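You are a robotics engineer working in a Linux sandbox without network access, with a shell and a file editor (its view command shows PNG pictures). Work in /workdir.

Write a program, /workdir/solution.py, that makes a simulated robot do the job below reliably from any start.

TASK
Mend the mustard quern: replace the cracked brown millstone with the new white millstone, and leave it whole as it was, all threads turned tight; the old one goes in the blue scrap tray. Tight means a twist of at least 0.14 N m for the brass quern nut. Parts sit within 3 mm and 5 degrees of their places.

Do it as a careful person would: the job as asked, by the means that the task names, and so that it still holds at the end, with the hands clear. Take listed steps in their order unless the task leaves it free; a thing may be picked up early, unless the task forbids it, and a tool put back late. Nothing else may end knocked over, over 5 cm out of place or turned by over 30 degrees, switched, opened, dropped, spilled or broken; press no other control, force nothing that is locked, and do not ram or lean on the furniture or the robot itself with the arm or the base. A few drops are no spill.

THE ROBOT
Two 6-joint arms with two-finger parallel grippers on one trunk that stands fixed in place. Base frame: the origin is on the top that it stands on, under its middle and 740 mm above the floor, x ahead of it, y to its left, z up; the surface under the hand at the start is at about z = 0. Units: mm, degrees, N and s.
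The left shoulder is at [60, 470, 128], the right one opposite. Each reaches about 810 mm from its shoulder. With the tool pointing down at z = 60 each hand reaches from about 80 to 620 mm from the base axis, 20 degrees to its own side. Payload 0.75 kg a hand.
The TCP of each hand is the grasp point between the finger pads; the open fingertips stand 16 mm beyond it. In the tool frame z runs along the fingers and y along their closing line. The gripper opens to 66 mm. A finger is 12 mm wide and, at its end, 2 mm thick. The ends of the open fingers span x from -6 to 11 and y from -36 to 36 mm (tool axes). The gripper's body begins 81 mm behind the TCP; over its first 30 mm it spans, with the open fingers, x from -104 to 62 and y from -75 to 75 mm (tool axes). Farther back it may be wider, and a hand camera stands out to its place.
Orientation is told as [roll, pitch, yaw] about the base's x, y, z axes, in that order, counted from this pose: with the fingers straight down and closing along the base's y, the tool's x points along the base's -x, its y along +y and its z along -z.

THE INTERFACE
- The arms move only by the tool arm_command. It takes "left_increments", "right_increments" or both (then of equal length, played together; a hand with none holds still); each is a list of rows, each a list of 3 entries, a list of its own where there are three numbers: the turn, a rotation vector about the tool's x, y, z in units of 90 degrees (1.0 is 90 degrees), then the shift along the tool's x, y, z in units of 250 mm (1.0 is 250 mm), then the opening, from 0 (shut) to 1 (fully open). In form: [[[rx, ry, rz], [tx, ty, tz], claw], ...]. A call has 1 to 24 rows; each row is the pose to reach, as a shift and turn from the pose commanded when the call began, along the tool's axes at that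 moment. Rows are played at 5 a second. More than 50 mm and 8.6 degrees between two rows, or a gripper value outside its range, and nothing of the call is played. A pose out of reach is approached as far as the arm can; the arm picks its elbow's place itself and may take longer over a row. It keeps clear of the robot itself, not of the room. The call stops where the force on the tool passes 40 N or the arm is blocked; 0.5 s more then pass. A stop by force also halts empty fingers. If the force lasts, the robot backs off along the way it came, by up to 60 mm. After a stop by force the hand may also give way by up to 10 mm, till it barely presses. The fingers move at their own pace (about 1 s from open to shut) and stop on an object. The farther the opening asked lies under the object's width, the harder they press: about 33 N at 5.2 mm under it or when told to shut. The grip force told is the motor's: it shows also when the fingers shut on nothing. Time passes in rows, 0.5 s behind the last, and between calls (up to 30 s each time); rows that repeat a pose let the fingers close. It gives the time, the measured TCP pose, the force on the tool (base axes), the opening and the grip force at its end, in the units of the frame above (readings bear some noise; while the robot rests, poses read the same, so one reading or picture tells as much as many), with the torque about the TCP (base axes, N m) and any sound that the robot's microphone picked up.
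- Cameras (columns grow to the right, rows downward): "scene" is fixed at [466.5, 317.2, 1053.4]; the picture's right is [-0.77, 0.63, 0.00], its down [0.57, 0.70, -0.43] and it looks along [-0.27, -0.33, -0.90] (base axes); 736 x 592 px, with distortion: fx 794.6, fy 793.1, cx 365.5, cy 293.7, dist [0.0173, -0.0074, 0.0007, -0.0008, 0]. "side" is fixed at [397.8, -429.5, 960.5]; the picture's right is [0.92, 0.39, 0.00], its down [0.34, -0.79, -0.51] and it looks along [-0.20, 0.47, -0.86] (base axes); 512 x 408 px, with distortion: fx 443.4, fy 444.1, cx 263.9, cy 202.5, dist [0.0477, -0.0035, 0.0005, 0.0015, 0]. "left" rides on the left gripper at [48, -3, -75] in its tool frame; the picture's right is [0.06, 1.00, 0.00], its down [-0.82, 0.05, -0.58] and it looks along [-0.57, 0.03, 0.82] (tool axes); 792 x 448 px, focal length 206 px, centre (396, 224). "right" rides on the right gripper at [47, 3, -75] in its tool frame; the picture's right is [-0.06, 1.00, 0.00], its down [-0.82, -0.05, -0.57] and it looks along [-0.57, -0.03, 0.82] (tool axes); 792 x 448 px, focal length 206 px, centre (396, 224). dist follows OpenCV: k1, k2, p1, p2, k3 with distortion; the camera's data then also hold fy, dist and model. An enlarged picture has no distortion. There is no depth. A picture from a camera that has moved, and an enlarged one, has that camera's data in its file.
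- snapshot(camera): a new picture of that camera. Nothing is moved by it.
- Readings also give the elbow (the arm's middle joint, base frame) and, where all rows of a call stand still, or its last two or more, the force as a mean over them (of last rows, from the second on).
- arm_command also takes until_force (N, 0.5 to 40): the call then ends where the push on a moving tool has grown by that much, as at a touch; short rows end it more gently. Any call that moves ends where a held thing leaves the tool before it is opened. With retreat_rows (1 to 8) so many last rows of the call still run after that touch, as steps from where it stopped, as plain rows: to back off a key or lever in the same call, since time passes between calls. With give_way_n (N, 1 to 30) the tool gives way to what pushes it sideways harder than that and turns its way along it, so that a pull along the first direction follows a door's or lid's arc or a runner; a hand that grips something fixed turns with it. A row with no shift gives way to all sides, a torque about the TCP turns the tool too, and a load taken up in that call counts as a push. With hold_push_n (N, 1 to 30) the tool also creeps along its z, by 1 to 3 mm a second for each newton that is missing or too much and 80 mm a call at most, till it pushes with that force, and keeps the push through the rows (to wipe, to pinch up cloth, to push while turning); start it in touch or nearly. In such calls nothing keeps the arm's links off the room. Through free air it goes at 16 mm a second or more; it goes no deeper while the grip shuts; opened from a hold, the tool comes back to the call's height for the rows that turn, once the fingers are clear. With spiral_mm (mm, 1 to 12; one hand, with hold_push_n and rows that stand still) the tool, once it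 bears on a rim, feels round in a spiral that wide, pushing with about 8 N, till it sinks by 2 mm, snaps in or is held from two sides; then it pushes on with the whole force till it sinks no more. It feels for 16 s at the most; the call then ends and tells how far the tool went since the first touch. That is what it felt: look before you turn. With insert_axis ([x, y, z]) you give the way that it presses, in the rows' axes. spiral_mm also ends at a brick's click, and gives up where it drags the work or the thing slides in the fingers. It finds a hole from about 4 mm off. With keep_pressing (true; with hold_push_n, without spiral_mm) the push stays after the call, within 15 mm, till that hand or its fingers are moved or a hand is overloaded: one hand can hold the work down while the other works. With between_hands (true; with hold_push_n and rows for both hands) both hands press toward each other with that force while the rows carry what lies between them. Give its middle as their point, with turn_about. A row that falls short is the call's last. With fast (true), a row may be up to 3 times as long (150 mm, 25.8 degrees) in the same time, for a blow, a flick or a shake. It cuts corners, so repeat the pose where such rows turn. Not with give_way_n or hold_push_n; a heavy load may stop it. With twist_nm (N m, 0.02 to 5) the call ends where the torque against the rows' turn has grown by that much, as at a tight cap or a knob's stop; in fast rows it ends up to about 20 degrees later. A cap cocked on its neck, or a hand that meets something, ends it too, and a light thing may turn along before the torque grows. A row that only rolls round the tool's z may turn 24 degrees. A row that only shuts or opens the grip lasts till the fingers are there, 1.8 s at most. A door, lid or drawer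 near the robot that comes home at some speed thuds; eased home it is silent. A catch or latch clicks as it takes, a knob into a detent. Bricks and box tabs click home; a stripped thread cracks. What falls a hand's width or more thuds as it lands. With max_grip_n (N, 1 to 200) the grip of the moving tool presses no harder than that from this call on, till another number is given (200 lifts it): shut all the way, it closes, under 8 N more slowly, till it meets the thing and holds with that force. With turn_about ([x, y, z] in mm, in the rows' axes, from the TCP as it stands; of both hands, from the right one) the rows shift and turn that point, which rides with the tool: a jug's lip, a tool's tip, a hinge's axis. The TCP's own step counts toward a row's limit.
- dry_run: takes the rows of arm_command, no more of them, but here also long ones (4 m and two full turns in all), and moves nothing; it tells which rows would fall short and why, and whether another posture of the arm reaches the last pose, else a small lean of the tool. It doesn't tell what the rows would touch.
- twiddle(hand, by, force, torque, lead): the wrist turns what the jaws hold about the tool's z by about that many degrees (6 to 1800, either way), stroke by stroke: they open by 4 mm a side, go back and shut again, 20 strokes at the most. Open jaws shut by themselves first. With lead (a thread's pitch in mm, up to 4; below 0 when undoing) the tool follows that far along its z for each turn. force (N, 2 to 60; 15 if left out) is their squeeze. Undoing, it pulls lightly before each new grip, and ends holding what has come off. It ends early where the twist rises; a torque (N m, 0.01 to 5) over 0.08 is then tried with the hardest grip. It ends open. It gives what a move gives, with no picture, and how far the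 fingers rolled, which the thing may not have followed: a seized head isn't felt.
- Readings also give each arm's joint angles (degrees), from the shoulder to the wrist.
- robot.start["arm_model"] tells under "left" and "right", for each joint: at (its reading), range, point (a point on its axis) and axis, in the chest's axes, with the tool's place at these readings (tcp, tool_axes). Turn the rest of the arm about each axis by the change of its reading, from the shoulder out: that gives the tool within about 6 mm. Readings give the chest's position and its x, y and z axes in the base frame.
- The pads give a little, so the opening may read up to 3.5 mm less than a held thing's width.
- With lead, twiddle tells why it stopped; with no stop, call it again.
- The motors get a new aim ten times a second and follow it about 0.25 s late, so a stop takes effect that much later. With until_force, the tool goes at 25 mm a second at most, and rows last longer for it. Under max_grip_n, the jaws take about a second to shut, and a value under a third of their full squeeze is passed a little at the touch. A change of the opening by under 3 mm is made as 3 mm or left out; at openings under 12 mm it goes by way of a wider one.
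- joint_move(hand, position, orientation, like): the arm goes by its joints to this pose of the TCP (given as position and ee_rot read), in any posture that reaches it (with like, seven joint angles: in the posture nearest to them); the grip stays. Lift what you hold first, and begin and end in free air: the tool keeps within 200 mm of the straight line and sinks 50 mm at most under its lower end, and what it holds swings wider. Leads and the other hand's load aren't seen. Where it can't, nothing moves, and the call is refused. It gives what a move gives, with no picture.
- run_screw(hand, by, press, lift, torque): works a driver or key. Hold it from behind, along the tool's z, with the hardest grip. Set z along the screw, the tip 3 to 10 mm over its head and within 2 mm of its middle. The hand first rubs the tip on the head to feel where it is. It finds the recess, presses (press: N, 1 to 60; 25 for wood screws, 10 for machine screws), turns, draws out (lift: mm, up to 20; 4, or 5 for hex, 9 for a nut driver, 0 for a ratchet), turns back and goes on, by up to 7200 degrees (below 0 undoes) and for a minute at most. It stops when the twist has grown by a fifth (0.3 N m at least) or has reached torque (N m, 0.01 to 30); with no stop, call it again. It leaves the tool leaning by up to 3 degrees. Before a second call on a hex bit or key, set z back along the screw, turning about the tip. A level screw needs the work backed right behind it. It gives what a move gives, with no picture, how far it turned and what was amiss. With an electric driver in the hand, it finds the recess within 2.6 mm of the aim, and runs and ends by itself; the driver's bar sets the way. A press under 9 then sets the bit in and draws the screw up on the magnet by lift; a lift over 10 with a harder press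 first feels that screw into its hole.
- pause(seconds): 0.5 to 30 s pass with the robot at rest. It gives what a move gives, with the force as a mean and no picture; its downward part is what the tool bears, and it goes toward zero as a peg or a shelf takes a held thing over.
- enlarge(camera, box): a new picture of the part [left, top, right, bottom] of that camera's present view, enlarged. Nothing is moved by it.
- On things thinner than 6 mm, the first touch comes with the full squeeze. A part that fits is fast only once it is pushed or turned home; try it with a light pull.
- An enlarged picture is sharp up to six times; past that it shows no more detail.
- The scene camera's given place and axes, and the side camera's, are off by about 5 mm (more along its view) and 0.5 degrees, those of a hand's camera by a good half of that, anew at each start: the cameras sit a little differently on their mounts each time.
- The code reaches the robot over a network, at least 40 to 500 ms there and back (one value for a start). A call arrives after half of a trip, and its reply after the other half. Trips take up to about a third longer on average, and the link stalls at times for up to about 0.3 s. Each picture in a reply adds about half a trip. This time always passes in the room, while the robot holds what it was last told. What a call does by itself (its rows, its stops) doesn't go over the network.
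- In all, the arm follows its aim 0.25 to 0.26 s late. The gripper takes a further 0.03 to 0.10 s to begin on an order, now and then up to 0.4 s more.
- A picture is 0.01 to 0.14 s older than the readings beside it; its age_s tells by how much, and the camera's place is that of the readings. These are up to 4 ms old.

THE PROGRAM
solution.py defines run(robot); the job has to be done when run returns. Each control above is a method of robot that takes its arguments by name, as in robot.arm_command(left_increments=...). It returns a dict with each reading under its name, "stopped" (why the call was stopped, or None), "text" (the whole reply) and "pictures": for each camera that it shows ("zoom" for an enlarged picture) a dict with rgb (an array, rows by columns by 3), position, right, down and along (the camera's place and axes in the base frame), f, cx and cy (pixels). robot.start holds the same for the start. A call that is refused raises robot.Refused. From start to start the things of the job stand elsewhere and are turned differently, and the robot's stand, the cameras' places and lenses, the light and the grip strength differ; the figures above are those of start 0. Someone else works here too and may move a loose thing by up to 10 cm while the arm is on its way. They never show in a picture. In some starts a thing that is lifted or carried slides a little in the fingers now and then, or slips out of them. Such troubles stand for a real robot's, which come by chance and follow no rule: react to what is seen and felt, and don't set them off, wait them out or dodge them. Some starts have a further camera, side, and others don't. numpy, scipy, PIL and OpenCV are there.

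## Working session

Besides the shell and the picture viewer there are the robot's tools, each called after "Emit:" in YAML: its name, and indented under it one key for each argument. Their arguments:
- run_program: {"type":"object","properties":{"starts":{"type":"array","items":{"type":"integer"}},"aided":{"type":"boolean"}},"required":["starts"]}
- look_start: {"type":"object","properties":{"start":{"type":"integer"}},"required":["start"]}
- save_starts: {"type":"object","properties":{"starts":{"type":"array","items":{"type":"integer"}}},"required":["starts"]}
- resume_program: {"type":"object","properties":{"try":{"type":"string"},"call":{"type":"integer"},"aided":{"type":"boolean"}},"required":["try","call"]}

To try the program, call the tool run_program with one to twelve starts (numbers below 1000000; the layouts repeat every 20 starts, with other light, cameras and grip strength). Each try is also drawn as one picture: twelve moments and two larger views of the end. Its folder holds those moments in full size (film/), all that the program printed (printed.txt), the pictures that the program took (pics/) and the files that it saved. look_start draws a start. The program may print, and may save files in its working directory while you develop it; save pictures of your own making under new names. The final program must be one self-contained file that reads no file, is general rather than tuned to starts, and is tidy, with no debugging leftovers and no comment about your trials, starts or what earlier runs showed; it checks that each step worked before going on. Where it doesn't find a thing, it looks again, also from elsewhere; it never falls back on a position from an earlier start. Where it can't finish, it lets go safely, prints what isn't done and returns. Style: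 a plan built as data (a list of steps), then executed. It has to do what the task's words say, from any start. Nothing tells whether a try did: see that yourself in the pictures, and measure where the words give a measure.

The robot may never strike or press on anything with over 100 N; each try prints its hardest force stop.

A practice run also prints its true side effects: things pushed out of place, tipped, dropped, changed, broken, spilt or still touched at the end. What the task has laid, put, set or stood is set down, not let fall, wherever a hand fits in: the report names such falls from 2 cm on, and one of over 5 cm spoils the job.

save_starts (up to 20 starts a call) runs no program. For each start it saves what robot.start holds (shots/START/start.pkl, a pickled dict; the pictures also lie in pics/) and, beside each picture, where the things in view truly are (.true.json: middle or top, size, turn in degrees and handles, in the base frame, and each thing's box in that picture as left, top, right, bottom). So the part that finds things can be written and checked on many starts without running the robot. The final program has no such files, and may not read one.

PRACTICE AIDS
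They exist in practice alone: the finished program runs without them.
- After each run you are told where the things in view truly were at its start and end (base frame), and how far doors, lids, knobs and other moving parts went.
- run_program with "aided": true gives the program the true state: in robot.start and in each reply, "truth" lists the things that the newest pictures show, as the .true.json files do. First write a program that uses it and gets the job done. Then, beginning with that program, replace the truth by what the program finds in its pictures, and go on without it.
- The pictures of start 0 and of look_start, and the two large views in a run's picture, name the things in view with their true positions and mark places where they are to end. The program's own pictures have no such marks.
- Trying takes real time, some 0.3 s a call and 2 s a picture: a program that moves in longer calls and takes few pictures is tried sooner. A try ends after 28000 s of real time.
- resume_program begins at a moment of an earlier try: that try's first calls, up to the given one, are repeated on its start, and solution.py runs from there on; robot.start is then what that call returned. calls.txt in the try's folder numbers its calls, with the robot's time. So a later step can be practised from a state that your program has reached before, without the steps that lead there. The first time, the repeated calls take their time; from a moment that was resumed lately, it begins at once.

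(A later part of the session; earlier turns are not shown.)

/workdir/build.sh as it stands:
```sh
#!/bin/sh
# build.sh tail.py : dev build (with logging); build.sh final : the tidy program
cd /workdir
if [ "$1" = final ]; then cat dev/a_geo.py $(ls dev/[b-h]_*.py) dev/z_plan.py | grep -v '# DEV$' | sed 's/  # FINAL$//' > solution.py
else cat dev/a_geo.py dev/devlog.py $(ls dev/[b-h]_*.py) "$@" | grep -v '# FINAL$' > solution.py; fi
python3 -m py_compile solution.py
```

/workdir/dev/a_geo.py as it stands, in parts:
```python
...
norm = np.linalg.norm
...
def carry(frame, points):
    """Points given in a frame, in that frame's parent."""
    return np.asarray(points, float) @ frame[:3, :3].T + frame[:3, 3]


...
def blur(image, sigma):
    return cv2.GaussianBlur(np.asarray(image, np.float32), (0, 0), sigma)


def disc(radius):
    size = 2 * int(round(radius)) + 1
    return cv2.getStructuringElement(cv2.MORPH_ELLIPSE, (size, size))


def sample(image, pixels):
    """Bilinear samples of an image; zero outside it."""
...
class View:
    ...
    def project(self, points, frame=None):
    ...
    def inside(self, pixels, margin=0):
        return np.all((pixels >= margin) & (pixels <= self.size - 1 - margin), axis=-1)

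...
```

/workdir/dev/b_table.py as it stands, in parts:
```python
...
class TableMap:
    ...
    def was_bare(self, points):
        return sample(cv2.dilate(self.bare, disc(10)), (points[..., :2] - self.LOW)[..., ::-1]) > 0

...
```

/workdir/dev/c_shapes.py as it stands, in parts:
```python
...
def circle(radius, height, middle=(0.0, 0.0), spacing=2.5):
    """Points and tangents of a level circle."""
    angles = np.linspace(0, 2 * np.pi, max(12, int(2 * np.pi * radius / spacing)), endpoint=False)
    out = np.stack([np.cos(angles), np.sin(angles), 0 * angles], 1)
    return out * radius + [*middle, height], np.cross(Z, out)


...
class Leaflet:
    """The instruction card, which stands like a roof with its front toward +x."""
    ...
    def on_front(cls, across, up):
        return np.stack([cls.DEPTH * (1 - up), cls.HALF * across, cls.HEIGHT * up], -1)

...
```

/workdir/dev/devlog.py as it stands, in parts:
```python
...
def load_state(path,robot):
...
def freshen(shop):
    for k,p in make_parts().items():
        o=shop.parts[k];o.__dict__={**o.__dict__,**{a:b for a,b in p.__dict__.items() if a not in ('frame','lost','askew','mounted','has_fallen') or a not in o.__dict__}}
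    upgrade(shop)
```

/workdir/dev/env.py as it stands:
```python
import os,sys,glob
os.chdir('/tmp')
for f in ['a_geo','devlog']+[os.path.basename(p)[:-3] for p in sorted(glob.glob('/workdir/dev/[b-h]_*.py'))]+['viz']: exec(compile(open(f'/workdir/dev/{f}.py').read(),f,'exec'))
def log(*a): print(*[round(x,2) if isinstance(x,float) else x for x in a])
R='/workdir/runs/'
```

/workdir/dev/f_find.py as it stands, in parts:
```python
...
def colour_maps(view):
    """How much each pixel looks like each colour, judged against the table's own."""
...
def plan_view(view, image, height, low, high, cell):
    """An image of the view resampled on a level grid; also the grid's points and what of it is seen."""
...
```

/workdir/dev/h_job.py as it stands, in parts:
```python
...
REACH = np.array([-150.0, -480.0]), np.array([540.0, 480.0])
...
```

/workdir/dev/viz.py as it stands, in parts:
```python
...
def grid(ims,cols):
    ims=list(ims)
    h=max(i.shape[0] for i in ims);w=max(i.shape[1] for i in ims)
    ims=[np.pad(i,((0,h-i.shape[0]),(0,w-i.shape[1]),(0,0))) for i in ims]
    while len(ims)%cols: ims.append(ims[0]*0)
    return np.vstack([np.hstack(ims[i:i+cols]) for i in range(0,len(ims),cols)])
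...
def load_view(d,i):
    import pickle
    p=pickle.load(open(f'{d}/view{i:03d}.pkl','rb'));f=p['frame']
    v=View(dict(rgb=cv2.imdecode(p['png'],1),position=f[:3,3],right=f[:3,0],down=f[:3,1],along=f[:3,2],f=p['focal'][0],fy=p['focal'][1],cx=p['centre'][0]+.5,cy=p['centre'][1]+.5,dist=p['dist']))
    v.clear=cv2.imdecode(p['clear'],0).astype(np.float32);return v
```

Emit:
run_program:
  starts: [300,301,302,303,304,305,306,307,308,309,310,311]
  aided: true

```text
start 300: the program ran to its end; ended at 945 s after 392 calls; force stops 0; side effects: none; picture: runs/050_start300/film.png
truly, at the start (base frame, mm): new white millstone middle [147.0, -279.0, 21.0], turned 156.0 degrees; yellow stone cover middle [182.0, -70.0, 73.0], turned 90.0 degrees; red hand wheel middle [182.0, -69.0, 122.0], turned 90.0 degrees; brass quern nut middle [182.0, -70.0, 133.0], turned 90.0 degrees; cracked brown millstone middle [182.0, -70.0, 69.0], turned 90.0 degrees; quern scrap top [233.0, 105.0, 4.0], turned 60.0 degrees
truly, at the end (base frame, mm): new white millstone middle [182.0, -70.0, 69.0], turned -156.0 degrees; yellow stone cover middle [184.0, -70.0, 73.0], turned 90.0 degrees; red hand wheel middle [182.0, -69.0, 122.0], turned 90.0 degrees; brass quern nut middle [182.0, -70.0, 133.0], turned -53.0 degrees; cracked brown millstone middle [234.0, 106.0, 25.0], turned 121.0 degrees; quern scrap top [233.0, 105.0, 4.0], turned 60.0 degrees
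lay the nut aside: the brass nut slipped out of the fingers
The quern is mended.

start 301: the program ran to its end; ended at 844 s after 334 calls; force stops 1, the hardest at 46 N; side effects: none; picture: runs/050_start301/film.png
truly, at the start (base frame, mm): new white millstone middle [349.0, 152.0, 21.0], turned -33.0 degrees; yellow stone cover middle [268.0, -80.0, 73.0], turned -90.0 degrees; red hand wheel middle [268.0, -81.0, 122.0], turned -90.0 degrees; brass quern nut middle [268.0, -80.0, 133.0], turned -90.0 degrees; cracked brown millstone middle [268.0, -80.0, 69.0], turned -90.0 degrees; quern scrap top [312.0, -268.0, 4.0], turned -67.0 degrees; blue scrap tray middle [312.0, -268.0, 15.0], turned -67.0 degrees; quern leaflet middle [579.0, -53.0, 133.0], turned -99.0 degrees
truly, at the end (base frame, mm): new white millstone middle [267.0, -80.0, 69.0], turned -30.0 degrees; yellow stone cover middle [268.0, -79.0, 73.0], turned -91.0 degrees; red hand wheel middle [268.0, -81.0, 122.0], turned -91.0 degrees; brass quern nut middle [268.0, -80.0, 133.0], turned -43.0 degrees; cracked brown millstone middle [312.0, -268.0, 25.0], turned -120.0 degrees; quern scrap top [312.0, -268.0, 4.0], turned -67.0 degrees; blue scrap tray middle [312.0, -268.0, 15.0], turned -67.0 degrees
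take the hand wheel off: the hand wheel slipped out of the fingers
The quern is mended.

start 302: the program ran to its end; ended at 658 s after 318 calls; force stops 0; side effects: none; picture: runs/050_start302/film.png
truly, at the start (base frame, mm): new white millstone middle [290.0, 202.0, 21.0], turned -172.0 degrees; yellow stone cover middle [218.0, 70.0, 73.0], turned -90.0 degrees; red hand wheel middle [218.0, 69.0, 122.0], turned -90.0 degrees; brass quern nut middle [218.0, 70.0, 133.0], turned -90.0 degrees; cracked brown millstone middle [218.0, 70.0, 69.0], turned -90.0 degrees; quern scrap top [185.0, -180.0, 4.0], turned -110.0 degrees; quern leaflet middle [483.0, 86.0, 133.0], turned -88.0 degrees; blue scrap tray middle [185.0, -180.0, 15.0], turned -110.0 degrees
truly, at the end (base frame, mm): new white millstone middle [219.0, 70.0, 69.0], turned -150.0 degrees; yellow stone cover middle [219.0, 69.0, 73.0], turned -91.0 degrees; red hand wheel middle [218.0, 69.0, 122.0], turned -91.0 degrees; brass quern nut middle [218.0, 70.0, 133.0], turned 62.0 degrees; cracked brown millstone middle [183.0, -180.0, 25.0], turned -89.0 degrees; quern scrap top [185.0, -180.0, 4.0], turned -110.0 degrees; blue scrap tray middle [185.0, -180.0, 15.0], turned -110.0 degrees
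put the white millstone on: the white millstone slipped out of the fingers
The quern is mended.

start 303: the program ran to its end; ended at 1426 s after 575 calls; force stops 1, the hardest at 40 N; side effects: none; picture: runs/050_start303/film.png
truly, at the start (base frame, mm): new white millstone middle [218.0, 174.0, 21.0], turned 178.0 degrees; yellow stone cover middle [168.0, 20.0, 73.0], turned -90.0 degrees; red hand wheel middle [168.0, 19.0, 122.0], turned -90.0 degrees; brass quern nut middle [168.0, 20.0, 133.0], turned -90.0 degrees; cracked brown millstone middle [168.0, 20.0, 69.0], turned -90.0 degrees; quern scrap top [197.0, -165.0, 4.0], turned -77.0 degrees; quern leaflet middle [444.0, -103.0, 133.0], turned -88.0 degrees; blue scrap tray middle [197.0, -165.0, 15.0], turned -77.0 degrees
truly, at the end (base frame, mm): new white millstone middle [168.0, 20.0, 69.0], turned 151.0 degrees; yellow stone cover middle [168.0, 19.0, 73.0], turned -90.0 degrees; red hand wheel middle [168.0, 19.0, 122.0], turned -90.0 degrees; brass quern nut middle [168.0, 20.0, 133.0], turned -3.0 degrees; cracked brown millstone middle [198.0, -165.0, 25.0], turned -120.0 degrees; quern scrap top [197.0, -165.0, 4.0], turned -77.0 degrees; quern leaflet middle [444.0, -103.0, 133.0], turned -88.0 degrees; blue scrap tray middle [197.0, -165.0, 15.0], turned -77.0 degrees
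lay the nut aside: the brass nut slipped out of the fingers
start the nut on its thread: the thread did not take the nut
start the nut on its thread: the thread did not take the nut
The quern is mended.

start 304: the program ran to its end; ended at 973 s after 425 calls; force stops 0; side effects: none; picture: runs/050_start304/film.png
truly, at the start (base frame, mm): new white millstone middle [35.0, -167.0, 21.0], turned 101.0 degrees; yellow stone cover middle [182.0, -70.0, 73.0], turned 90.0 degrees; red hand wheel middle [182.0, -69.0, 122.0], turned 90.0 degrees; brass quern nut middle [182.0, -70.0, 133.0], turned 90.0 degrees; cracked brown millstone middle [182.0, -70.0, 69.0], turned 90.0 degrees; quern scrap top [248.0, 138.0, 4.0], turned 91.0 degrees
truly, at the end (base frame, mm): new white millstone middle [182.0, -69.0, 69.0], turned 90.0 degrees; yellow stone cover middle [180.0, -70.0, 73.0], turned 90.0 degrees; red hand wheel middle [182.0, -69.0, 122.0], turned 89.0 degrees; brass quern nut middle [182.0, -70.0, 133.0], turned 113.0 degrees; cracked brown millstone middle [248.0, 137.0, 25.0], turned 120.0 degrees; quern scrap top [248.0, 138.0, 4.0], turned 91.0 degrees; blue scrap tray middle [248.0, 138.0, 15.0], turned 91.0 degrees
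put the hand wheel back: the hand wheel slipped out of the fingers
put the hand wheel back: the hand wheel slipped out of the fingers
The quern is mended.

start 305: the program ran to its end; ended at 1266 s after 585 calls; force stops 0; side effects: none; picture: runs/050_start305/film.png
truly, at the start (base frame, mm): new white millstone middle [7.0, -184.0, 21.0], turned 152.0 degrees; yellow stone cover middle [132.0, -20.0, 73.0], turned 90.0 degrees; red hand wheel middle [132.0, -19.0, 122.0], turned 90.0 degrees; brass quern nut middle [132.0, -20.0, 133.0], turned 90.0 degrees; quern scrap top [246.0, 202.0, 4.0], turned 95.0 degrees; blue scrap tray middle [246.0, 202.0, 15.0], turned 95.0 degrees
truly, at the end (base frame, mm): new white millstone middle [132.0, -20.0, 69.0], turned 151.0 degrees; yellow stone cover middle [131.0, -20.0, 73.0], turned 90.0 degrees; red hand wheel middle [131.0, -19.0, 122.0], turned 91.0 degrees; brass quern nut middle [132.0, -20.0, 133.0], turned -27.0 degrees; cracked brown millstone middle [243.0, 205.0, 25.0], turned 0.0 degrees; quern scrap top [246.0, 202.0, 4.0], turned 95.0 degrees; blue scrap tray middle [246.0, 202.0, 15.0], turned 95.0 degrees
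start the nut on its thread: the brass nut slipped out of the fingers
start the nut on its thread: the thread did not take the nut
The quern is mended.

start 306: the program ran to its end; ended at 924 s after 409 calls; force stops 0; side effects: none; picture: runs/050_start306/film.png
truly, at the start (base frame, mm): new white millstone middle [126.0, -197.0, 21.0], turned 79.0 degrees; yellow stone cover middle [132.0, 30.0, 73.0], turned 90.0 degrees; red hand wheel middle [132.0, 31.0, 122.0], turned 90.0 degrees; brass quern nut middle [132.0, 30.0, 133.0], turned 90.0 degrees; cracked brown millstone middle [132.0, 30.0, 69.0], turned 90.0 degrees; quern scrap top [83.0, 235.0, 4.0], turned 87.0 degrees; blue scrap tray middle [83.0, 235.0, 15.0], turned 87.0 degrees
truly, at the end (base frame, mm): new white millstone middle [131.0, 30.0, 69.0], turned 29.0 degrees; yellow stone cover middle [131.0, 29.0, 73.0], turned 90.0 degrees; red hand wheel middle [132.0, 31.0, 122.0], turned 92.0 degrees; brass quern nut middle [132.0, 30.0, 133.0], turned 171.0 degrees; cracked brown millstone middle [83.0, 236.0, 25.0], turned 31.0 degrees; quern scrap top [83.0, 235.0, 4.0], turned 87.0 degrees; blue scrap tray middle [83.0, 235.0, 15.0], turned 87.0 degrees
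lay the nut aside: the brass nut slipped out of the fingers
put the hand wheel back: the hand wheel slipped out of the fingers
The quern is mended.

start 307: the program ran to its end; ended at 782 s after 346 calls; force stops 0; side effects: none; picture: runs/050_start307/film.png
truly, at the start (base frame, mm): new white millstone middle [167.0, -207.0, 21.0], turned -41.0 degrees; yellow stone cover middle [132.0, 30.0, 73.0], turned 90.0 degrees; red hand wheel middle [132.0, 31.0, 122.0], turned 90.0 degrees; brass quern nut middle [132.0, 30.0, 133.0], turned 90.0 degrees; cracked brown millstone middle [132.0, 30.0, 69.0], turned 90.0 degrees; quern scrap top [72.0, 237.0, 4.0], turned 101.0 degrees; blue scrap tray middle [72.0, 237.0, 15.0], turned 101.0 degrees
truly, at the end (base frame, mm): new white millstone middle [132.0, 31.0, 69.0], turned -91.0 degrees; yellow stone cover middle [133.0, 29.0, 73.0], turned 90.0 degrees; red hand wheel middle [132.0, 31.0, 122.0], turned 91.0 degrees; brass quern nut middle [132.0, 30.0, 133.0], turned 135.0 degrees; cracked brown millstone middle [62.0, 234.0, 25.0], turned 30.0 degrees; quern scrap top [61.0, 235.0, 4.0], turned 95.0 degrees
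take the hand wheel off: the hand wheel slipped out of the fingers
The quern is mended.

start 308: the program ran to its end; ended at 895 s after 385 calls; force stops 0; side effects: none; picture: runs/050_start308/film.png
truly, at the start (base frame, mm): new white millstone middle [308.0, 224.0, 21.0], turned -36.0 degrees; yellow stone cover middle [168.0, 20.0, 73.0], turned -90.0 degrees; red hand wheel middle [168.0, 19.0, 122.0], turned -90.0 degrees; brass quern nut middle [168.0, 20.0, 133.0], turned -90.0 degrees; cracked brown millstone middle [168.0, 20.0, 69.0], turned -90.0 degrees; quern scrap top [293.0, -185.0, 4.0], turned -76.0 degrees; blue scrap tray middle [293.0, -185.0, 15.0], turned -76.0 degrees; quern leaflet middle [536.0, -33.0, 133.0], turned -100.0 degrees
truly, at the end (base frame, mm): new white millstone middle [168.0, 20.0, 69.0], turned -150.0 degrees; yellow stone cover middle [168.0, 20.0, 73.0], turned -90.0 degrees; red hand wheel middle [168.0, 19.0, 122.0], turned -92.0 degrees; brass quern nut middle [168.0, 20.0, 133.0], turned -89.0 degrees; cracked brown millstone middle [291.0, -185.0, 25.0], turned -120.0 degrees; quern scrap top [292.0, -185.0, 4.0], turned -76.0 degrees; blue scrap tray middle [292.0, -185.0, 15.0], turned -76.0 degrees
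put the white millstone on: the white millstone slipped out of the fingers
The quern is mended.

start 309: the program ran to its end; ended at 247 s after 109 calls; force stops 0; side effects: none; picture: runs/050_start309/film.png
truly, at the start (base frame, mm): new white millstone middle [255.0, 183.0, 21.0], turned -106.0 degrees; yellow stone cover middle [218.0, -30.0, 73.0], turned -90.0 degrees; red hand wheel middle [218.0, -31.0, 122.0], turned -90.0 degrees; brass quern nut middle [218.0, -30.0, 133.0], turned -90.0 degrees; cracked brown millstone middle [218.0, -30.0, 69.0], turned -90.0 degrees; quern scrap top [243.0, -224.0, 4.0], turned -109.0 degrees; blue scrap tray middle [243.0, -224.0, 15.0], turned -109.0 degrees; quern leaflet middle [529.0, -40.0, 133.0], turned -70.0 degrees
truly, at the end (base frame, mm): new white millstone middle [255.0, 183.0, 21.0], turned -106.0 degrees; yellow stone cover middle [218.0, -30.0, 73.0], turned -90.0 degrees; red hand wheel middle [218.0, -31.0, 122.0], turned -90.0 degrees; brass quern nut middle [198.0, -44.0, 122.0], turned -67.0 degrees; cracked brown millstone middle [218.0, -30.0, 69.0], turned -90.0 degrees; quern scrap top [243.0, -224.0, 4.0], turned -109.0 degrees; blue scrap tray middle [243.0, -224.0, 15.0], turned -109.0 degrees
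lay the nut aside: the brass nut slipped out of the fingers
lay the nut aside: no hand can get at the brass nut
lay the nut aside: the left arm was stopped on its way
lay the nut aside: the left arm was stopped on its way
lay the nut aside: the left arm was stopped on its way
lay the nut aside: the left arm was stopped on its way
lay the nut aside: the left arm was stopped on its way
lay the nut aside: the left arm was stopped on its way
lay the nut aside: the left arm was stopped on its way
lay the nut aside: the left arm was stopped on its way
Not done: lay the nut aside; take the hand wheel off; take the cover off; put the cracked millstone in the scrap tray; put the white millstone on; put the cover back; put the hand wheel back; start the nut on its thread; turn the nut tight; take the hands away

start 310: the program ran to its end; ended at 1023 s after 436 calls; force stops 0; side effects: none; picture: runs/050_start310/film.png
truly, at the start (base frame, mm): new white millstone middle [164.0, 180.0, 21.0], turned 97.0 degrees; yellow stone cover middle [268.0, 20.0, 73.0], turned -90.0 degrees; red hand wheel middle [268.0, 19.0, 122.0], turned -90.0 degrees; brass quern nut middle [268.0, 20.0, 133.0], turned -90.0 degrees; cracked brown millstone middle [268.0, 20.0, 69.0], turned -90.0 degrees; quern scrap top [278.0, -178.0, 4.0], turned -91.0 degrees; blue scrap tray middle [278.0, -178.0, 15.0], turned -91.0 degrees; quern leaflet middle [526.0, 138.0, 133.0], turned -102.0 degrees
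truly, at the end (base frame, mm): new white millstone middle [268.0, 20.0, 69.0], turned 90.0 degrees; yellow stone cover middle [266.0, 20.0, 73.0], turned -90.0 degrees; red hand wheel middle [268.0, 19.0, 122.0], turned -92.0 degrees; brass quern nut middle [268.0, 20.0, 133.0], turned 67.0 degrees; cracked brown millstone middle [280.0, -177.0, 25.0], turned -89.0 degrees; quern scrap top [279.0, -177.0, 4.0], turned -91.0 degrees; blue scrap tray middle [279.0, -177.0, 15.0], turned -91.0 degrees; quern leaflet middle [534.0, 137.0, 133.0], turned -102.0 degrees
put the hand wheel back: the hand wheel slipped out of the fingers
The quern is mended.

start 311: the program ran to its end; ended at 1232 s after 470 calls; force stops 0; side effects: none; picture: runs/050_start311/film.png
truly, at the start (base frame, mm): new white millstone middle [212.0, 221.0, 21.0], turned -50.0 degrees; yellow stone cover middle [268.0, -80.0, 73.0], turned -90.0 degrees; red hand wheel middle [268.0, -81.0, 122.0], turned -90.0 degrees; brass quern nut middle [268.0, -80.0, 133.0], turned -90.0 degrees; cracked brown millstone middle [268.0, -80.0, 69.0], turned -90.0 degrees; quern scrap top [230.0, -239.0, 4.0], turned -95.0 degrees; blue scrap tray middle [230.0, -239.0, 15.0], turned -95.0 degrees; quern leaflet middle [565.0, -31.0, 133.0], turned -76.0 degrees
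truly, at the end (base frame, mm): new white millstone middle [268.0, -81.0, 69.0], turned -91.0 degrees; yellow stone cover middle [269.0, -81.0, 73.0], turned -91.0 degrees; red hand wheel middle [267.0, -81.0, 122.0], turned -92.0 degrees; brass quern nut middle [268.0, -80.0, 133.0], turned 169.0 degrees; cracked brown millstone middle [230.0, -240.0, 25.0], turned -121.0 degrees; quern scrap top [230.0, -239.0, 4.0], turned -95.0 degrees; blue scrap tray middle [230.0, -239.0, 15.0], turned -95.0 degrees
start the nut on its thread: the brass nut slipped out of the fingers
start the nut on its thread: no hand can get at the brass nut
start the nut on its thread: the thread did not take the nut
The quern is mended.
```

```bash
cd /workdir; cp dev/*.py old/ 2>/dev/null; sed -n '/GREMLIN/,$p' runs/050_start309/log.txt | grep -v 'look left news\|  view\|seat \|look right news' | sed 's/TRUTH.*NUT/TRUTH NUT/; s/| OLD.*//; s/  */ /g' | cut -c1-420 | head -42
```

```text
!!! GREMLIN [-36.42 -49.26 182.77]
 TRUTH NUT 198,-44,122 y-67 t117 
!!! TROUBLE the brass nut slipped out of the fingers 
 TRUTH NUT 198,-44,122 y-67 t117 
== STATE c78 call 78
 route 0 0 (0, 0, 0) 18.0
 trace [-98. 80. 15.]
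 spot white millstone [256.09 188.55 0. ] 0.0 1.0
 spot scrap tray [ 245.92 -221.33 0. ] 0.0 1.0
 route DETOUR 15.0
 route 0 0 (0, 0, 0) 7.29
 STOP 203.2 tool [-99.76 84.42 190.19] w 65.9 0.1 F [ 2.4 5. -2.3] [-0.15, 0.02, 0.01] left hand out of reach, approached as far as the arm can: row 12 (row 12: the arm would meet the robot's body; short by 1.0 mm and 9.0 degrees)
 route 0 0 (-60, 0, 0) 12.34
 STOP 207.8 tool [-151.58 44.48 184.66] w 65.9 0.0 F [ 0.3 1.9 -0.2] [0.11, -0.03, -0.01] left hand out of reach, approached as far as the arm can: row 18 (row 18: the arm would meet the robot's body; short by 7.0 mm and 4.0 degrees)
 route 0 0 (0, 120, 30) 18.0
 STOP 210.3 tool [-141.03 103.03 196.04] w 65.9 0.0 F [-2.9 -5.7 0.6] [-0.04, -0.05, 0.0] left hand out of reach, approached as far as the arm can: row 6 (row 6: the arm would meet the robot's body; short by 17.0 mm and 4.0 degrees)
 fallen? [-134. 200. -3.] t76 merit 4.0 share 0.78
 fallen? [-134. 199. 0.] t75 merit 3.4 share 0.74
 fallen? [-134. 192. -3.] t76 merit 3.4 share 0.74
 fallen? [-134. 188. -0.] t75 merit 3.2 share 0.73
 lies brass nut [-127.58 200.38 -4.33] 75.65 mounted False askew True
 TRUTH NUT 198,-44,122 y-67 t117 
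!!! TROUBLE no hand can get at the brass nut 
 TRUTH NUT 198,-44,122 y-67 t117 
== STATE c92 call 92
 route DETOUR 15.0
 STOP 217.5 tool [-140.63 103.53 196.34] w 65.9 0.1 F [-1.6 -3.5 0.2] [-0.02, -0.05, -0.03] left hand out of reach, approached as far as the arm can: row 1 (row 1: the arm would meet the robot's body; short by 7.0 mm and 0.0 degrees)
!!! TROUBLE the left arm was stopped on its way 
 TRUTH NUT 198,-44,122 y-67 t117 
== STATE c94 call 94
 route DETOUR 15.0
 STOP 221.5 tool [-140.54 103.84 196.63] w 65.9 0.2 F [-2.7 -2.7 0.5] [-0.02, -0.03, 0.01] left hand out of reach, approached as far as the arm can: row 1 (row 1: the arm would meet the robot's body; short by 7.0 mm and 0.0 degrees)
!!! TROUBLE the left arm was stopped on its way 
 TRUTH NUT 198,-44,122 y-67 t117 
== STATE c96 call 96
 route DETOUR 15.0
 STOP 225.6 tool [-140.44 104.34 197.03] w 65.9 0.1 F [-1.8 -2.6 0. ] [-0.04, -0.01, -0.04] left hand out of reach, approached as far as the arm can: row 1 (row 1: the arm would meet the robot's body; short by 7.0 mm and 0.0 degrees)
!!! TROUBLE the left arm was stopped on its way 
 TRUTH NUT 198,-44,122 y-67 t117 
== STATE c98 call 98
 route DETOUR 15.0
 STOP 229.7 tool [-140.34 104.54 197.43] w 65.9 0.0 F [-1.8 -2.4 0.5] [-0.03, -0.01, -0.01] left hand out of reach, approached as far as the arm can: row 1 (row 1: the arm would meet the robot's body; short by 7.0 mm and 0.0 degrees)
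```

```bash
cd /workdir; for s in 301 303; do echo == $s; grep -v 'look left news\|  view\|seat \|look right news\|held' runs/050_start$s/log.txt | grep -B9 -A4 'STOP.*passed' | sed 's/TRUTH NEW[^|]*|/TRUTH/; s/| OLD.*//; s/  */ /g' | cut -c1-220; done
```

```text
== 301
 TRUTH COV 138,-309,38 y-90 t0 | WHL 499,-428,32 y-60 t0 | NUT 137,-208,7 y147 t0 
 in hand white millstone [19.96 0.35 43.09] [ 0.22 0.12 -0. ] 0.97
 route 0 2 (0, 0, 0) 18.0
 in hand white millstone [19.95 0.48 43.19] [ 0.36 0.51 -0. ] 0.93
 settle 517.1 [ 0.16 -0.08 -0.36] [0.12 0.12 0.01] F [-0.8 0. -6.5] b [ 0.1 -0.37 0.05 -0.26 -0.16 0.27]
over 517.1 tool [273.27 -72.28 187.42] w 26.7 31.7 F [-0.8 0. -6.5] [-0.07, -0.09, -0.02] 
 TRUTH COV 138,-309,38 y-90 t0 | WHL 499,-428,32 y-60 t0 | NUT 137,-208,7 y147 t0 
lowered 128.9 520.2 tool [273.75 -73.47 176.7 ] w 26.7 31.9 F [ 1.9 -7.4 -2.3] [0.15, 0.03, -0.01] 
 TRUTH COV 138,-309,38 y-90 t0 | WHL 499,-428,32 y-60 t0 | NUT 137,-208,7 y147 t0 
 STOP 528.1 tool [274.53 -74.29 154.27] w 25.7 31.8 F [ 1. -1.7 -0.9] [0.01, 0.05, 0.01] stopped in row 7 (left hand): the force on the tool passed its limit at 46 N (the readings are from after the stop); the commanded 
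 in hand white millstone [24.81 0.4 38.01] [ 3.12 2.07 -0.03] 0.97
lowered 108.9 528.1 tool [274.18 -74.1 154.39] w 25.7 31.8 F [ 1. -1.7 -0.9] [0.01, 0.05, 0.01] stopped in row 7 (left hand): the force on the tool passed its limit at 46 N (the readings are from after the stop); the com
 TRUTH COV 138,-309,38 y-90 t0 | WHL 499,-428,32 y-60 t0 | NUT 137,-208,7 y147 t0 
 resync [ 0.44 -0.47 -15.7 ] [ 1.24 0.75 -0.2 ]
== 303
 in hand brass nut [-0.26 0.84 18.76] [-2.06 2.31 0.01] 0.98
 settle 756.1 [1.34 3.2 3.48] [ 0.83 -0.11 0.09] F [0.7 4.5 1.7] b [-0.22 0.41 0.17 0.17 -0.26 0.04]
 settle 758.2 [-0.25 -0.5 -2.42] [-0.23 0.22 -0.21] F [ 0.9 0.2 -1.5] b [-0.19 0.36 0.02 0.09 -0.2 -0.04]
 settle 760.2 [ 0.14 -0. 1.28] [-0.02 -0.01 0.09] F [-1.1 -5.7 -2.4] b [-0.19 0.35 0.17 0.09 -0.34 0.01]
 settle 761.8 [ 0.14 0. -1.52] [-0.02 -0.01 0.09] F [-0.9 -5.7 -3. ] b [-0.18 0.34 0.04 0.1 -0.21 0.06]
 settle 763.5 [0.14 0.4 3.08] [ 0.21 -0.01 0.09] F [-1.1 -1.4 -1.2] b [-0.17 0.37 0.28 0.08 -0.38 0.12]
 settle 765.5 [ 0.34 0. -0.82] [ 0.08 -0.05 -0.31] F [ 0.6 -1.5 -1.7] b [-0.16 0.39 0.16 0.1 -0.24 -0.03]
over 765.5 tool [175.04 23.88 157.74] w 26.7 33.5 F [ 0.6 -1.5 -1.7] [0.13, 0.01, -0.01] 
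 TRUTH COV 168,19,73 y-90 t0 | WHL 168,19,122 y-90 t0 | NUT 168,21,146 y55 t0 
 STOP 767.3 tool [173.25 23.38 154.04] w 25.1 32.9 F [-1.6 -3.9 -0.4] [0.08, -0.04, -0.01] stopped in row 5 (right hand): the force on the tool passed its limit at 40 N (the readings are from after the stop); the command
 in hand brass nut [ 1.11 0.56 19.44] [ 1.6 1.77 -0.01] 0.97
lowered 135.0 767.3 tool [173.98 24.63 154.18] w 25.1 32.9 F [-1.6 -3.9 -0.4] [0.08, -0.04, -0.01] stopped in row 5 (right hand): the force on the tool passed its limit at 40 N (the readings are from after the stop); the
 TRUTH COV 168,19,73 y-90 t0 | WHL 168,19,122 y-90 t0 | NUT 168,20,142 y37 t5 
pulled 10.5 774.4 tool [174.83 23.19 164.84] w 25.1 32.6 F [-1.3 -4.1 -2.7] [0.08, -0.05, 0.04] stops so far: 1, the hardest at 40 N
```

```bash
cd /workdir; for r in 043_start108 050_start303 050_start305 050_start311 050_start300 050_start306; do echo == $r; sed -n '/start the nut/,/turn the nut/p' runs/$r/log.txt | grep -A1 '^lowered\|^pulled' | grep -v '^--\|held\|view\|route\|spot' | sed 's/.*TRUTH.*NUT/   NUT/; s/|.*//; s/tool \[[^]]*\]//; s/  */ /g' | cut -c1-70 | paste -sd' ' | fold -w 230; done; echo; for r in runs/04[2-9]_* runs/050_*; do awk -v r=$r '/fallen\?/{if(!f){f=$0}} /trace/{t=$0} /lies /{sub(/.*merit/,"",f); print substr(r,6), $2,$3, f; f=""} /spot scrap/{if(f){sub(/.*merit/,"",f); print substr(r,6),"   rejected",f,t}; f=""}' $r/log.txt; done | awk '{printf "%s; ", $0} END {print ""}' | sed 's/share//g; s/  */ /g; s/_start/:/g' | fold -w 230
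```

```text
== 043_start108
lowered 127.4 760.2 w 27.0 29.1 F [ 1.1 6.6 -1.1] [-0.04, 0.02, 0.0]   NUT 168,20,133 y18 t179  pulled 9.1 765.5 w 27.0 28.6 F [-0.2 -2.8 -2.4] [0.11, 0.04, 0.04]   NUT 167,17,144 y159 t179  lowered 134.8 1040.8 w 25.2 29.3 F [1.7
 5.4 5.7] [-0.37, 0.01, 0.01]   NUT 168,20,141 y127 t0  pulled 1.2 1047.2 w 25.2 29.0 F [ 1.1 8.2 -16.7] [0.29, 0.1, 0.0]   NUT 168,20,140 y-90 t0 
== 050_start303
lowered 135.0 767.3 w 25.1 32.9 F [-1.6 -3.9 -0.4] [0.08, -0.04, -0.01  NUT 168,20,142 y37 t5  pulled 10.5 774.4 w 25.1 32.6 F [-1.3 -4.1 -2.7] [0.08, -0.05, 0.04] s  NUT 168,21,153 y178 t6  lowered 131.1 1027.6 w 24.8 33.1 F [-1.
 -3.3 -1.7] [0.07, -0.03, -0.01  NUT 168,21,137 y85 t179  pulled 9.4 1033.2 w 24.8 33.2 F [-1.3 -3.6 -3.7] [0.12, 0.0, -0.01] st  NUT 171,16,145 y-135 t179  lowered 134.5 1285.4 w 25.1 32.8 F [0.5 3.4 6. ] [-0.41, 0.06, 0.0] st  N
UT 168,20,141 y-5 t0  pulled 0.2 1291.1 w 25.1 32.9 F [ -0.3 -4.6 -16.1] [0.21, -0.04, 0.02]  NUT 168,20,140 y135 t0 
== 050_start305
lowered 132.2 824.0 w 25.1 32.0 F [ 0.4 1.1 -1.1] [-0.09, -0.02, 0.03]  NUT 132,-21,139 y-23 t177  pulled 7.5 827.9 w 25.1 32.4 F [-0.8 -3.1 -3.4] [0.1, -0.04, 0.05]   NUT 132,-22,147 y-133 t178  lowered 134.9 1058.9 w 25.1 32.1 F
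 [0.1 0.8 9.6] [-0.33, 0.03, 0.0]   NUT 132,-20,141 y-26 t0  pulled 0.1 1062.8 w 25.1 32.0 F [ 1.1 3.4 -12.6] [0.21, 0.11, 0.04]   NUT 132,-20,140 y-136 t0 
== 050_start311
lowered 128.9 820.1 w 25.1 33.0 F [-1. 0.5 -0.8] [0.03, -0.01, -0.01]   NUT 268,-80,135 y-32 t180  pulled 7.5 825.7 w 25.1 33.1 F [-1. -2.1 -1.9] [0.05, -0.06, 0.01]   NUT 268,-81,142 y108 t180  lowered 134.9 1094.8 w 26.9 33.3 F 
[-1.3 -2.4 3.5] [0.06, 0.0, -0.01]   NUT 268,-80,141 y171 t0  pulled 0.2 1100.4 w 26.9 32.7 F [ 0.8 0.6 -15.9] [0.26, -0.12, 0.06]   NUT 268,-80,140 y-49 t0 
== 050_start300
lowered 134.4 813.8 w 26.5 33.3 F [-0.3 -1.3 5.4] [-0.2, -0.02, 0.02]   NUT 182,-70,141 y-52 t0  pulled 0.6 818.8 w 25.1 32.8 F [ 1.6 1.6 -13.3] [0.17, 0.0, -0.04]   NUT 182,-70,140 y78 t0 
== 050_start306
lowered 133.8 789.7 w 26.6 33.2 F [-0.2 0.3 5.6] [0.22, 0.1, -0.04]   NUT 132,30,141 y165 t0  pulled 0.1 794.2 w 26.6 33.0 F [ 0.1 -1.6 -15.8] [-0.27, -0.07, -0.03]  NUT 132,30,140 y-22 t0 

042:107 rejected 1.9 0.62 trace [-90. 120. 15.]; 042:107 brass nut 10.3 0.89; 042:107 brass nut 12.7 0.98; 043:108 rejected 1.9 0.62 trace [ 414. -148. 15.]; 043:108 brass nut 11.0 0.92; 043:108 rejected -1.2 0.47 trace [ 538. -27
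2. 15.]; 043:108 brass nut 12.5 0.97; 043:108 rejected -1.2 0.49 trace [ 538. -272. 15.]; 043:108 brass nut 10.1 0.90; 043:108 rejected 0.1 0.56 trace [ 538. -272. 15.]; 043:108 brass nut 12.4 0.97; 044:121 rejected 2.2 0.63 trace
 [-90. 52. 15.]; 044:121 brass nut 9.2 0.86; 045:123 hand wheel 7.8 0.76; 045:123 hand wheel 14.1 0.87; 046:121 brass nut 8.7 0.84; 047:121 hand wheel 18.5 0.97; 047:121 rejected -22.7 0.04 trace None; 047:121 rejected -4.5 0.42 t
race None; 047:121 hand wheel 16.9 0.93; 048:132 hand wheel 12.1 0.86; 048:132 hand wheel 19.1 0.98; 049:121 hand wheel 18.5 0.97; 049:121 hand wheel 18.8 0.96; 049:121 hand wheel 13.5 0.94; 049:121 hand wheel 19.1 0.99; 050:300 b
rass nut 8.4 0.85; 050:300 brass nut 12.2 0.96; 050:300 hand wheel 17.5 0.94; 050:300 hand wheel 18.1 0.96; 050:301 hand wheel 11.2 0.83; 050:301 hand wheel 14.8 0.89; 050:302 white millstone 16.7 0.98; 050:303 brass nut 10.0 0.93
; 050:303 brass nut 13.1 0.99; 050:303 brass nut 7.8 0.82; 050:303 brass nut 12.7 0.98; 050:303 brass nut 9.0 0.86; 050:303 brass nut 13.2 0.99; 050:304 hand wheel 18.1 0.95; 050:304 hand wheel 18.4 0.95; 050:304 hand wheel 18.4 0
.96; 050:304 hand wheel 17.0 0.94; 050:305 brass nut 9.9 0.90; 050:305 brass nut 13.0 0.99; 050:305 brass nut 10.8 0.92; 050:305 brass nut 12.2 0.96; 050:306 brass nut 11.8 0.95; 050:306 hand wheel 14.9 0.89; 050:306 hand wheel 16
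.1 0.91; 050:306 hand wheel 14.7 0.88; 050:307 hand wheel 16.4 0.92; 050:307 hand wheel 18.8 0.98; 050:308 white millstone 15.7 0.93; 050:308 white millstone 14.5 0.92; 050:308 white millstone 16.2 0.96; 050:309 brass nut 4.0 0.78
; 050:310 hand wheel 16.8 0.92; 050:310 hand wheel 18.0 0.95; 050:310 hand wheel 16.9 0.93; 050:310 hand wheel 17.8 0.95; 050:311 brass nut 11.6 0.95; 050:311 brass nut 10.9 0.93; 050:311 brass nut 12.8 0.98; 050:311 brass nut 9.3
 0.87; 050:311 brass nut 12.6 0.98; 
```

```bash
cd /workdir; cat > /tmp/t7.py <<'E'
exec(open('/workdir/dev/env.py').read())
import re
ims=[]
for d in sorted(glob.glob(R+'050_*')):
    L=open(d+'/log.txt').read().split('\n'); shop,_=load_state(d+'/state_2.pkl',None); freshen(shop); step='';last=''
    for i,l in enumerate(L):
        if l.startswith('####'): step=l
        if l.startswith('  trace'):
            n=int(L[i-1].split()[-1]); view=load_view(d,n)
            name='nut' if 'nut' in step else 'wheel' if 'wheel' in step else 'new stone'; part=shop.parts[name]
            key={'nut':'NUT','wheel':'WHL','new stone':'NEW'}[name]
            tr=next((re.findall(key+' [^|]*',m) for m in L[i:] if 'TRUTH' in m and key in m),'')
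            if 'None' in l: print(d[-3:],name,'None',tr); continue
            p=np.array(re.findall(r'-?\d+\.?\d*',l),float)
            (values, points, _), (old, _, _) = (plan_view(each, colour_maps(each)[part.colour], 15, *REACH, 4.0) for each in (view, shop.scene))
            v=blur(values * (1 - cv2.dilate(old, disc(2))) * shop.table.was_bare(points), 0.15 * part.shape.radius)
            k=np.unravel_index(norm(points-p,axis=-1).argmin(),v.shape)
            print(d[-3:],name,p[:2],'%.2f'%v[k],tr)
            if d.endswith('309') and not ims:
                for w in (shop.scene,view):
                    c=w.project(p).astype(int); im=w.rgb.astype(np.uint8).copy(); cv2.circle(im,tuple(c.tolist()),16,(255,0,255),1); ims.append(cv2.resize(im,None,fx=.7,fy=.7,interpolation=cv2.INTER_AREA))
cv2.imwrite('/tmp/o.png',grid(ims,2)[...,::-1])
E
./build.sh dev/z_plan.py; python3 /tmp/t7.py
```

```text
300 nut None ['NUT 211,-66,124 y179 t86 ']
300 nut [ 378. -332.] 0.67 ['NUT 384,-326,7 y157 t0 ']
300 wheel [  70. -276.] 0.28 ['WHL 72,-268,34 y141 t36 ']
300 wheel [ 238. -296.] 0.25 ['WHL 244,-295,32 y-97 t0 ']
301 wheel None ['WHL 251,-78,140 y-84 t23 ']
301 wheel [ 538. -416.] 0.32 ['WHL 499,-428,32 y-60 t0 ']
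302 new stone None ['NEW 294,199,21 y-170 t0 ']
303 nut None ['NUT 161,50,118 y-66 t0 ']
303 nut [ -22. -236.] 0.76 ['NUT -26,-241,7 y23 t0 ']
303 nut [ -18. -240.] 0.51 ['NUT -25,-244,13 y106 t90 ']
303 nut [ -30. -240.] 0.74 ['NUT -36,-246,7 y38 t180 ']
303 nut [ -18. -240.] 0.51 ['NUT -26,-244,13 y-72 t90 ']
303 nut [ -22. -240.] 0.75 ['NUT -26,-245,7 y-38 t0 ']
304 wheel [318. -92.] 0.24 ['WHL 316,-85,18 y111 t162 ']
304 wheel [ 402. -244.] 0.28 ['WHL 398,-235,18 y134 t163 ']
304 wheel [ 414. -260.] 0.30 ['WHL 420,-257,34 y-50 t36 ']
304 wheel [ 362. -448.] 0.26 ['WHL 360,-436,32 y-125 t0 ']
305 nut [ 210. -404.] 0.48 ['NUT 219,-416,13 y-112 t90 ']
305 nut [ 282. -400.] 0.78 ['NUT 290,-416,7 y-36 t180 ']
305 nut [ 158. -240.] 0.35 ['NUT 167,-252,13 y67 t90 ']
305 nut [ 158. -236.] 0.75 ['NUT 166,-250,7 y-9 t0 ']
306 nut [430. 164.] 0.63 ['NUT 428,162,7 y36 t0 ']
306 wheel [ 302. -140.] 0.27 ['WHL 301,-137,34 y135 t36 ']
306 wheel [ 238. -100.] 0.27 ['WHL 234,-96,34 y123 t37 ']
306 wheel [ 282. -204.] 0.27 ['WHL 279,-208,32 y163 t0 ']
307 wheel [222. 196.] 0.31 ['WHL 223,187,34 y100 t36 ']
307 wheel [374. 200.] 0.24 ['WHL 379,187,32 y0 t0 ']
308 new stone [258.  68.] 0.39 ['NEW 245,67,45 y-28 t34 ']
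308 new stone [  38. -220.] 0.55 ['NEW 39,-211,21 y-90 t0 ']
308 new stone [ -50. -172.] 0.56 ['NEW -47,-161,21 y-95 t0 ']
309 nut [-98.  80.] 0.15 ['NUT 198,-44,122 y-67 t117 ']
310 wheel [402. 196.] 0.26 ['WHL 410,200,19 y59 t162 ']
310 wheel [306. 364.] 0.34 ['WHL 296,364,18 y-135 t163 ']
310 wheel [282. 316.] 0.26 ['WHL 273,315,34 y-118 t36 ']
310 wheel [310. 360.] 0.26 ['WHL 298,365,32 y-180 t0 ']
311 nut None ['NUT 297,-84,118 y90 t151 ']
311 nut None ['NUT 297,-84,118 y90 t151 ']
311 nut [ 422. -240.] 0.77 ['NUT 421,-242,7 y-25 t180 ']
311 nut [ 426. -260.] 0.61 ['NUT 423,-261,13 y0 t90 ']
311 nut [ 418. -260.] 0.79 ['NUT 419,-262,7 y-25 t0 ']
```

View /tmp/o.png

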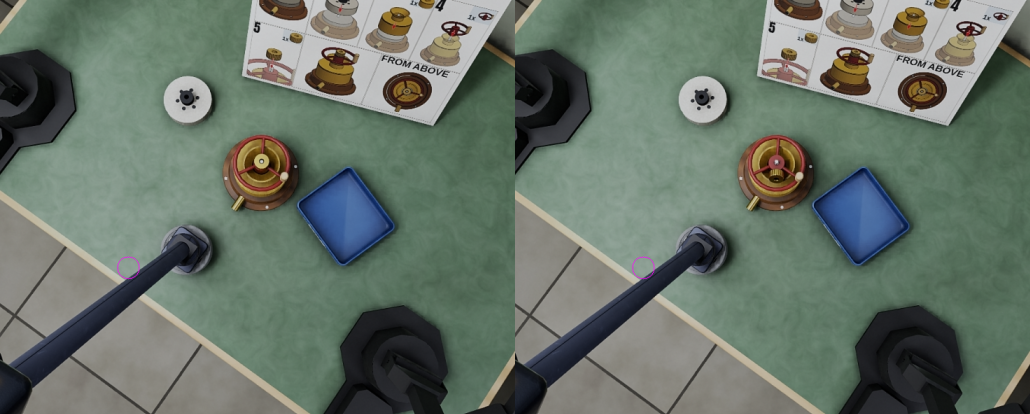

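```bash
cd /workdir; cat > /tmp/t9.py <<'E'
exec(open('/workdir/dev/env.py').read())
d=R+sys.argv[1]; shop,_=load_state(d+'/state_2.pkl',None); L=open(d+'/log.txt').read().split('\n')
f=shop.room.leaflets[0]; P=shop.scene.project(carry(f,Leaflet.on_front(*(v.ravel() for v in np.meshgrid(np.linspace(-.9,.9,60),np.linspace(.05,.6,30))))))
ref=sample(shop.scene.rgb[...,1],P); ok=shop.scene.inside(P,3)
for i,l in enumerate(L):
    if l.startswith(('####','!!!','  pinch','letting','gripped')): print(l[:70])
    if l.startswith('  view'):
        v=load_view(d,int(l.split()[-1]))
        if v.rgb.shape==shop.scene.rgb.shape and norm(v.focal-shop.scene.focal)<1:
            k=ok&(sample(v.clear,P)>.99)
            if k.sum()>200: print('      ',l,'%.2f'%np.corrcoef(ref[k],sample(v.rgb[...,1],P)[k])[0,1])
E
python3 /tmp/t9.py 050_start310 | sed -n '/wheel back/,$p' | head -30
```

```text
##### put the hand wheel back
gripped 418.4 tool [279.1  340.7   34.32] w 27.8 30.4 F [-0.1 -0.6 -0.
!!! GREMLIN [ 25.25  31.94 157.7 ]
!!! TROUBLE the hand wheel slipped out of the fingers 
         view 64 0.70
         view 65 0.70
  pinch 116 28 -91.35 left w 27.5 lean 18 rel 180 stance 163 room 11.9
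gripped 509.9 tool [398.12 190.83  31.8 ] w 27.8 29.9 F [ 0.8 -1.1 -0.
         view 75 0.67
letting go 532.3 tool [309.99 360.12  32.64] w 27.6 30.2 F [-0.5 -0.3 
         view 78 0.69
         view 79 0.69
  pinch 119 88 -37.01 left w 27.5 lean 42 rel 120 stance 55 room 3.07
gripped 621.7 tool [289.83 350.63  30.38] w 29.5 30.1 F [-0.2 -0.6 -0.
         view 89 0.69
letting go 642.2 tool [294.57 349.12  52.75] w 29.5 29.7 F [-1.1 -0.6 
         view 92 0.69
         view 93 0.69
  pinch 33 26 31.97 left w 27.5 lean 27 rel 15 stance 0 room 2.98
gripped 729.2 tool [285.6  313.46  28.19] w 28.3 29.6 F [ 0.2  0.4 -0.
         view 103 0.69
letting go 744.7 tool [304.08 353.25  21.09] w 27.4 30.0 F [ 0.  -0.4 
         view 106 0.69
         view 107 0.69
gripped 829.9 tool [301.04 360.61  35.02] w 28.1 30.4 F [1.6 0.5 0.5] 
letting go 856.1 tool [267.79  15.54 125.71] w 27.6 29.6 F [ 2.  -6.1 
##### start the nut on its thread
gripped 873.7 tool [300.52 202.51  18.62] w 25.9 30.0 F [-0.9  0.3  0.
##### turn the nut tight
##### take the hands away
```

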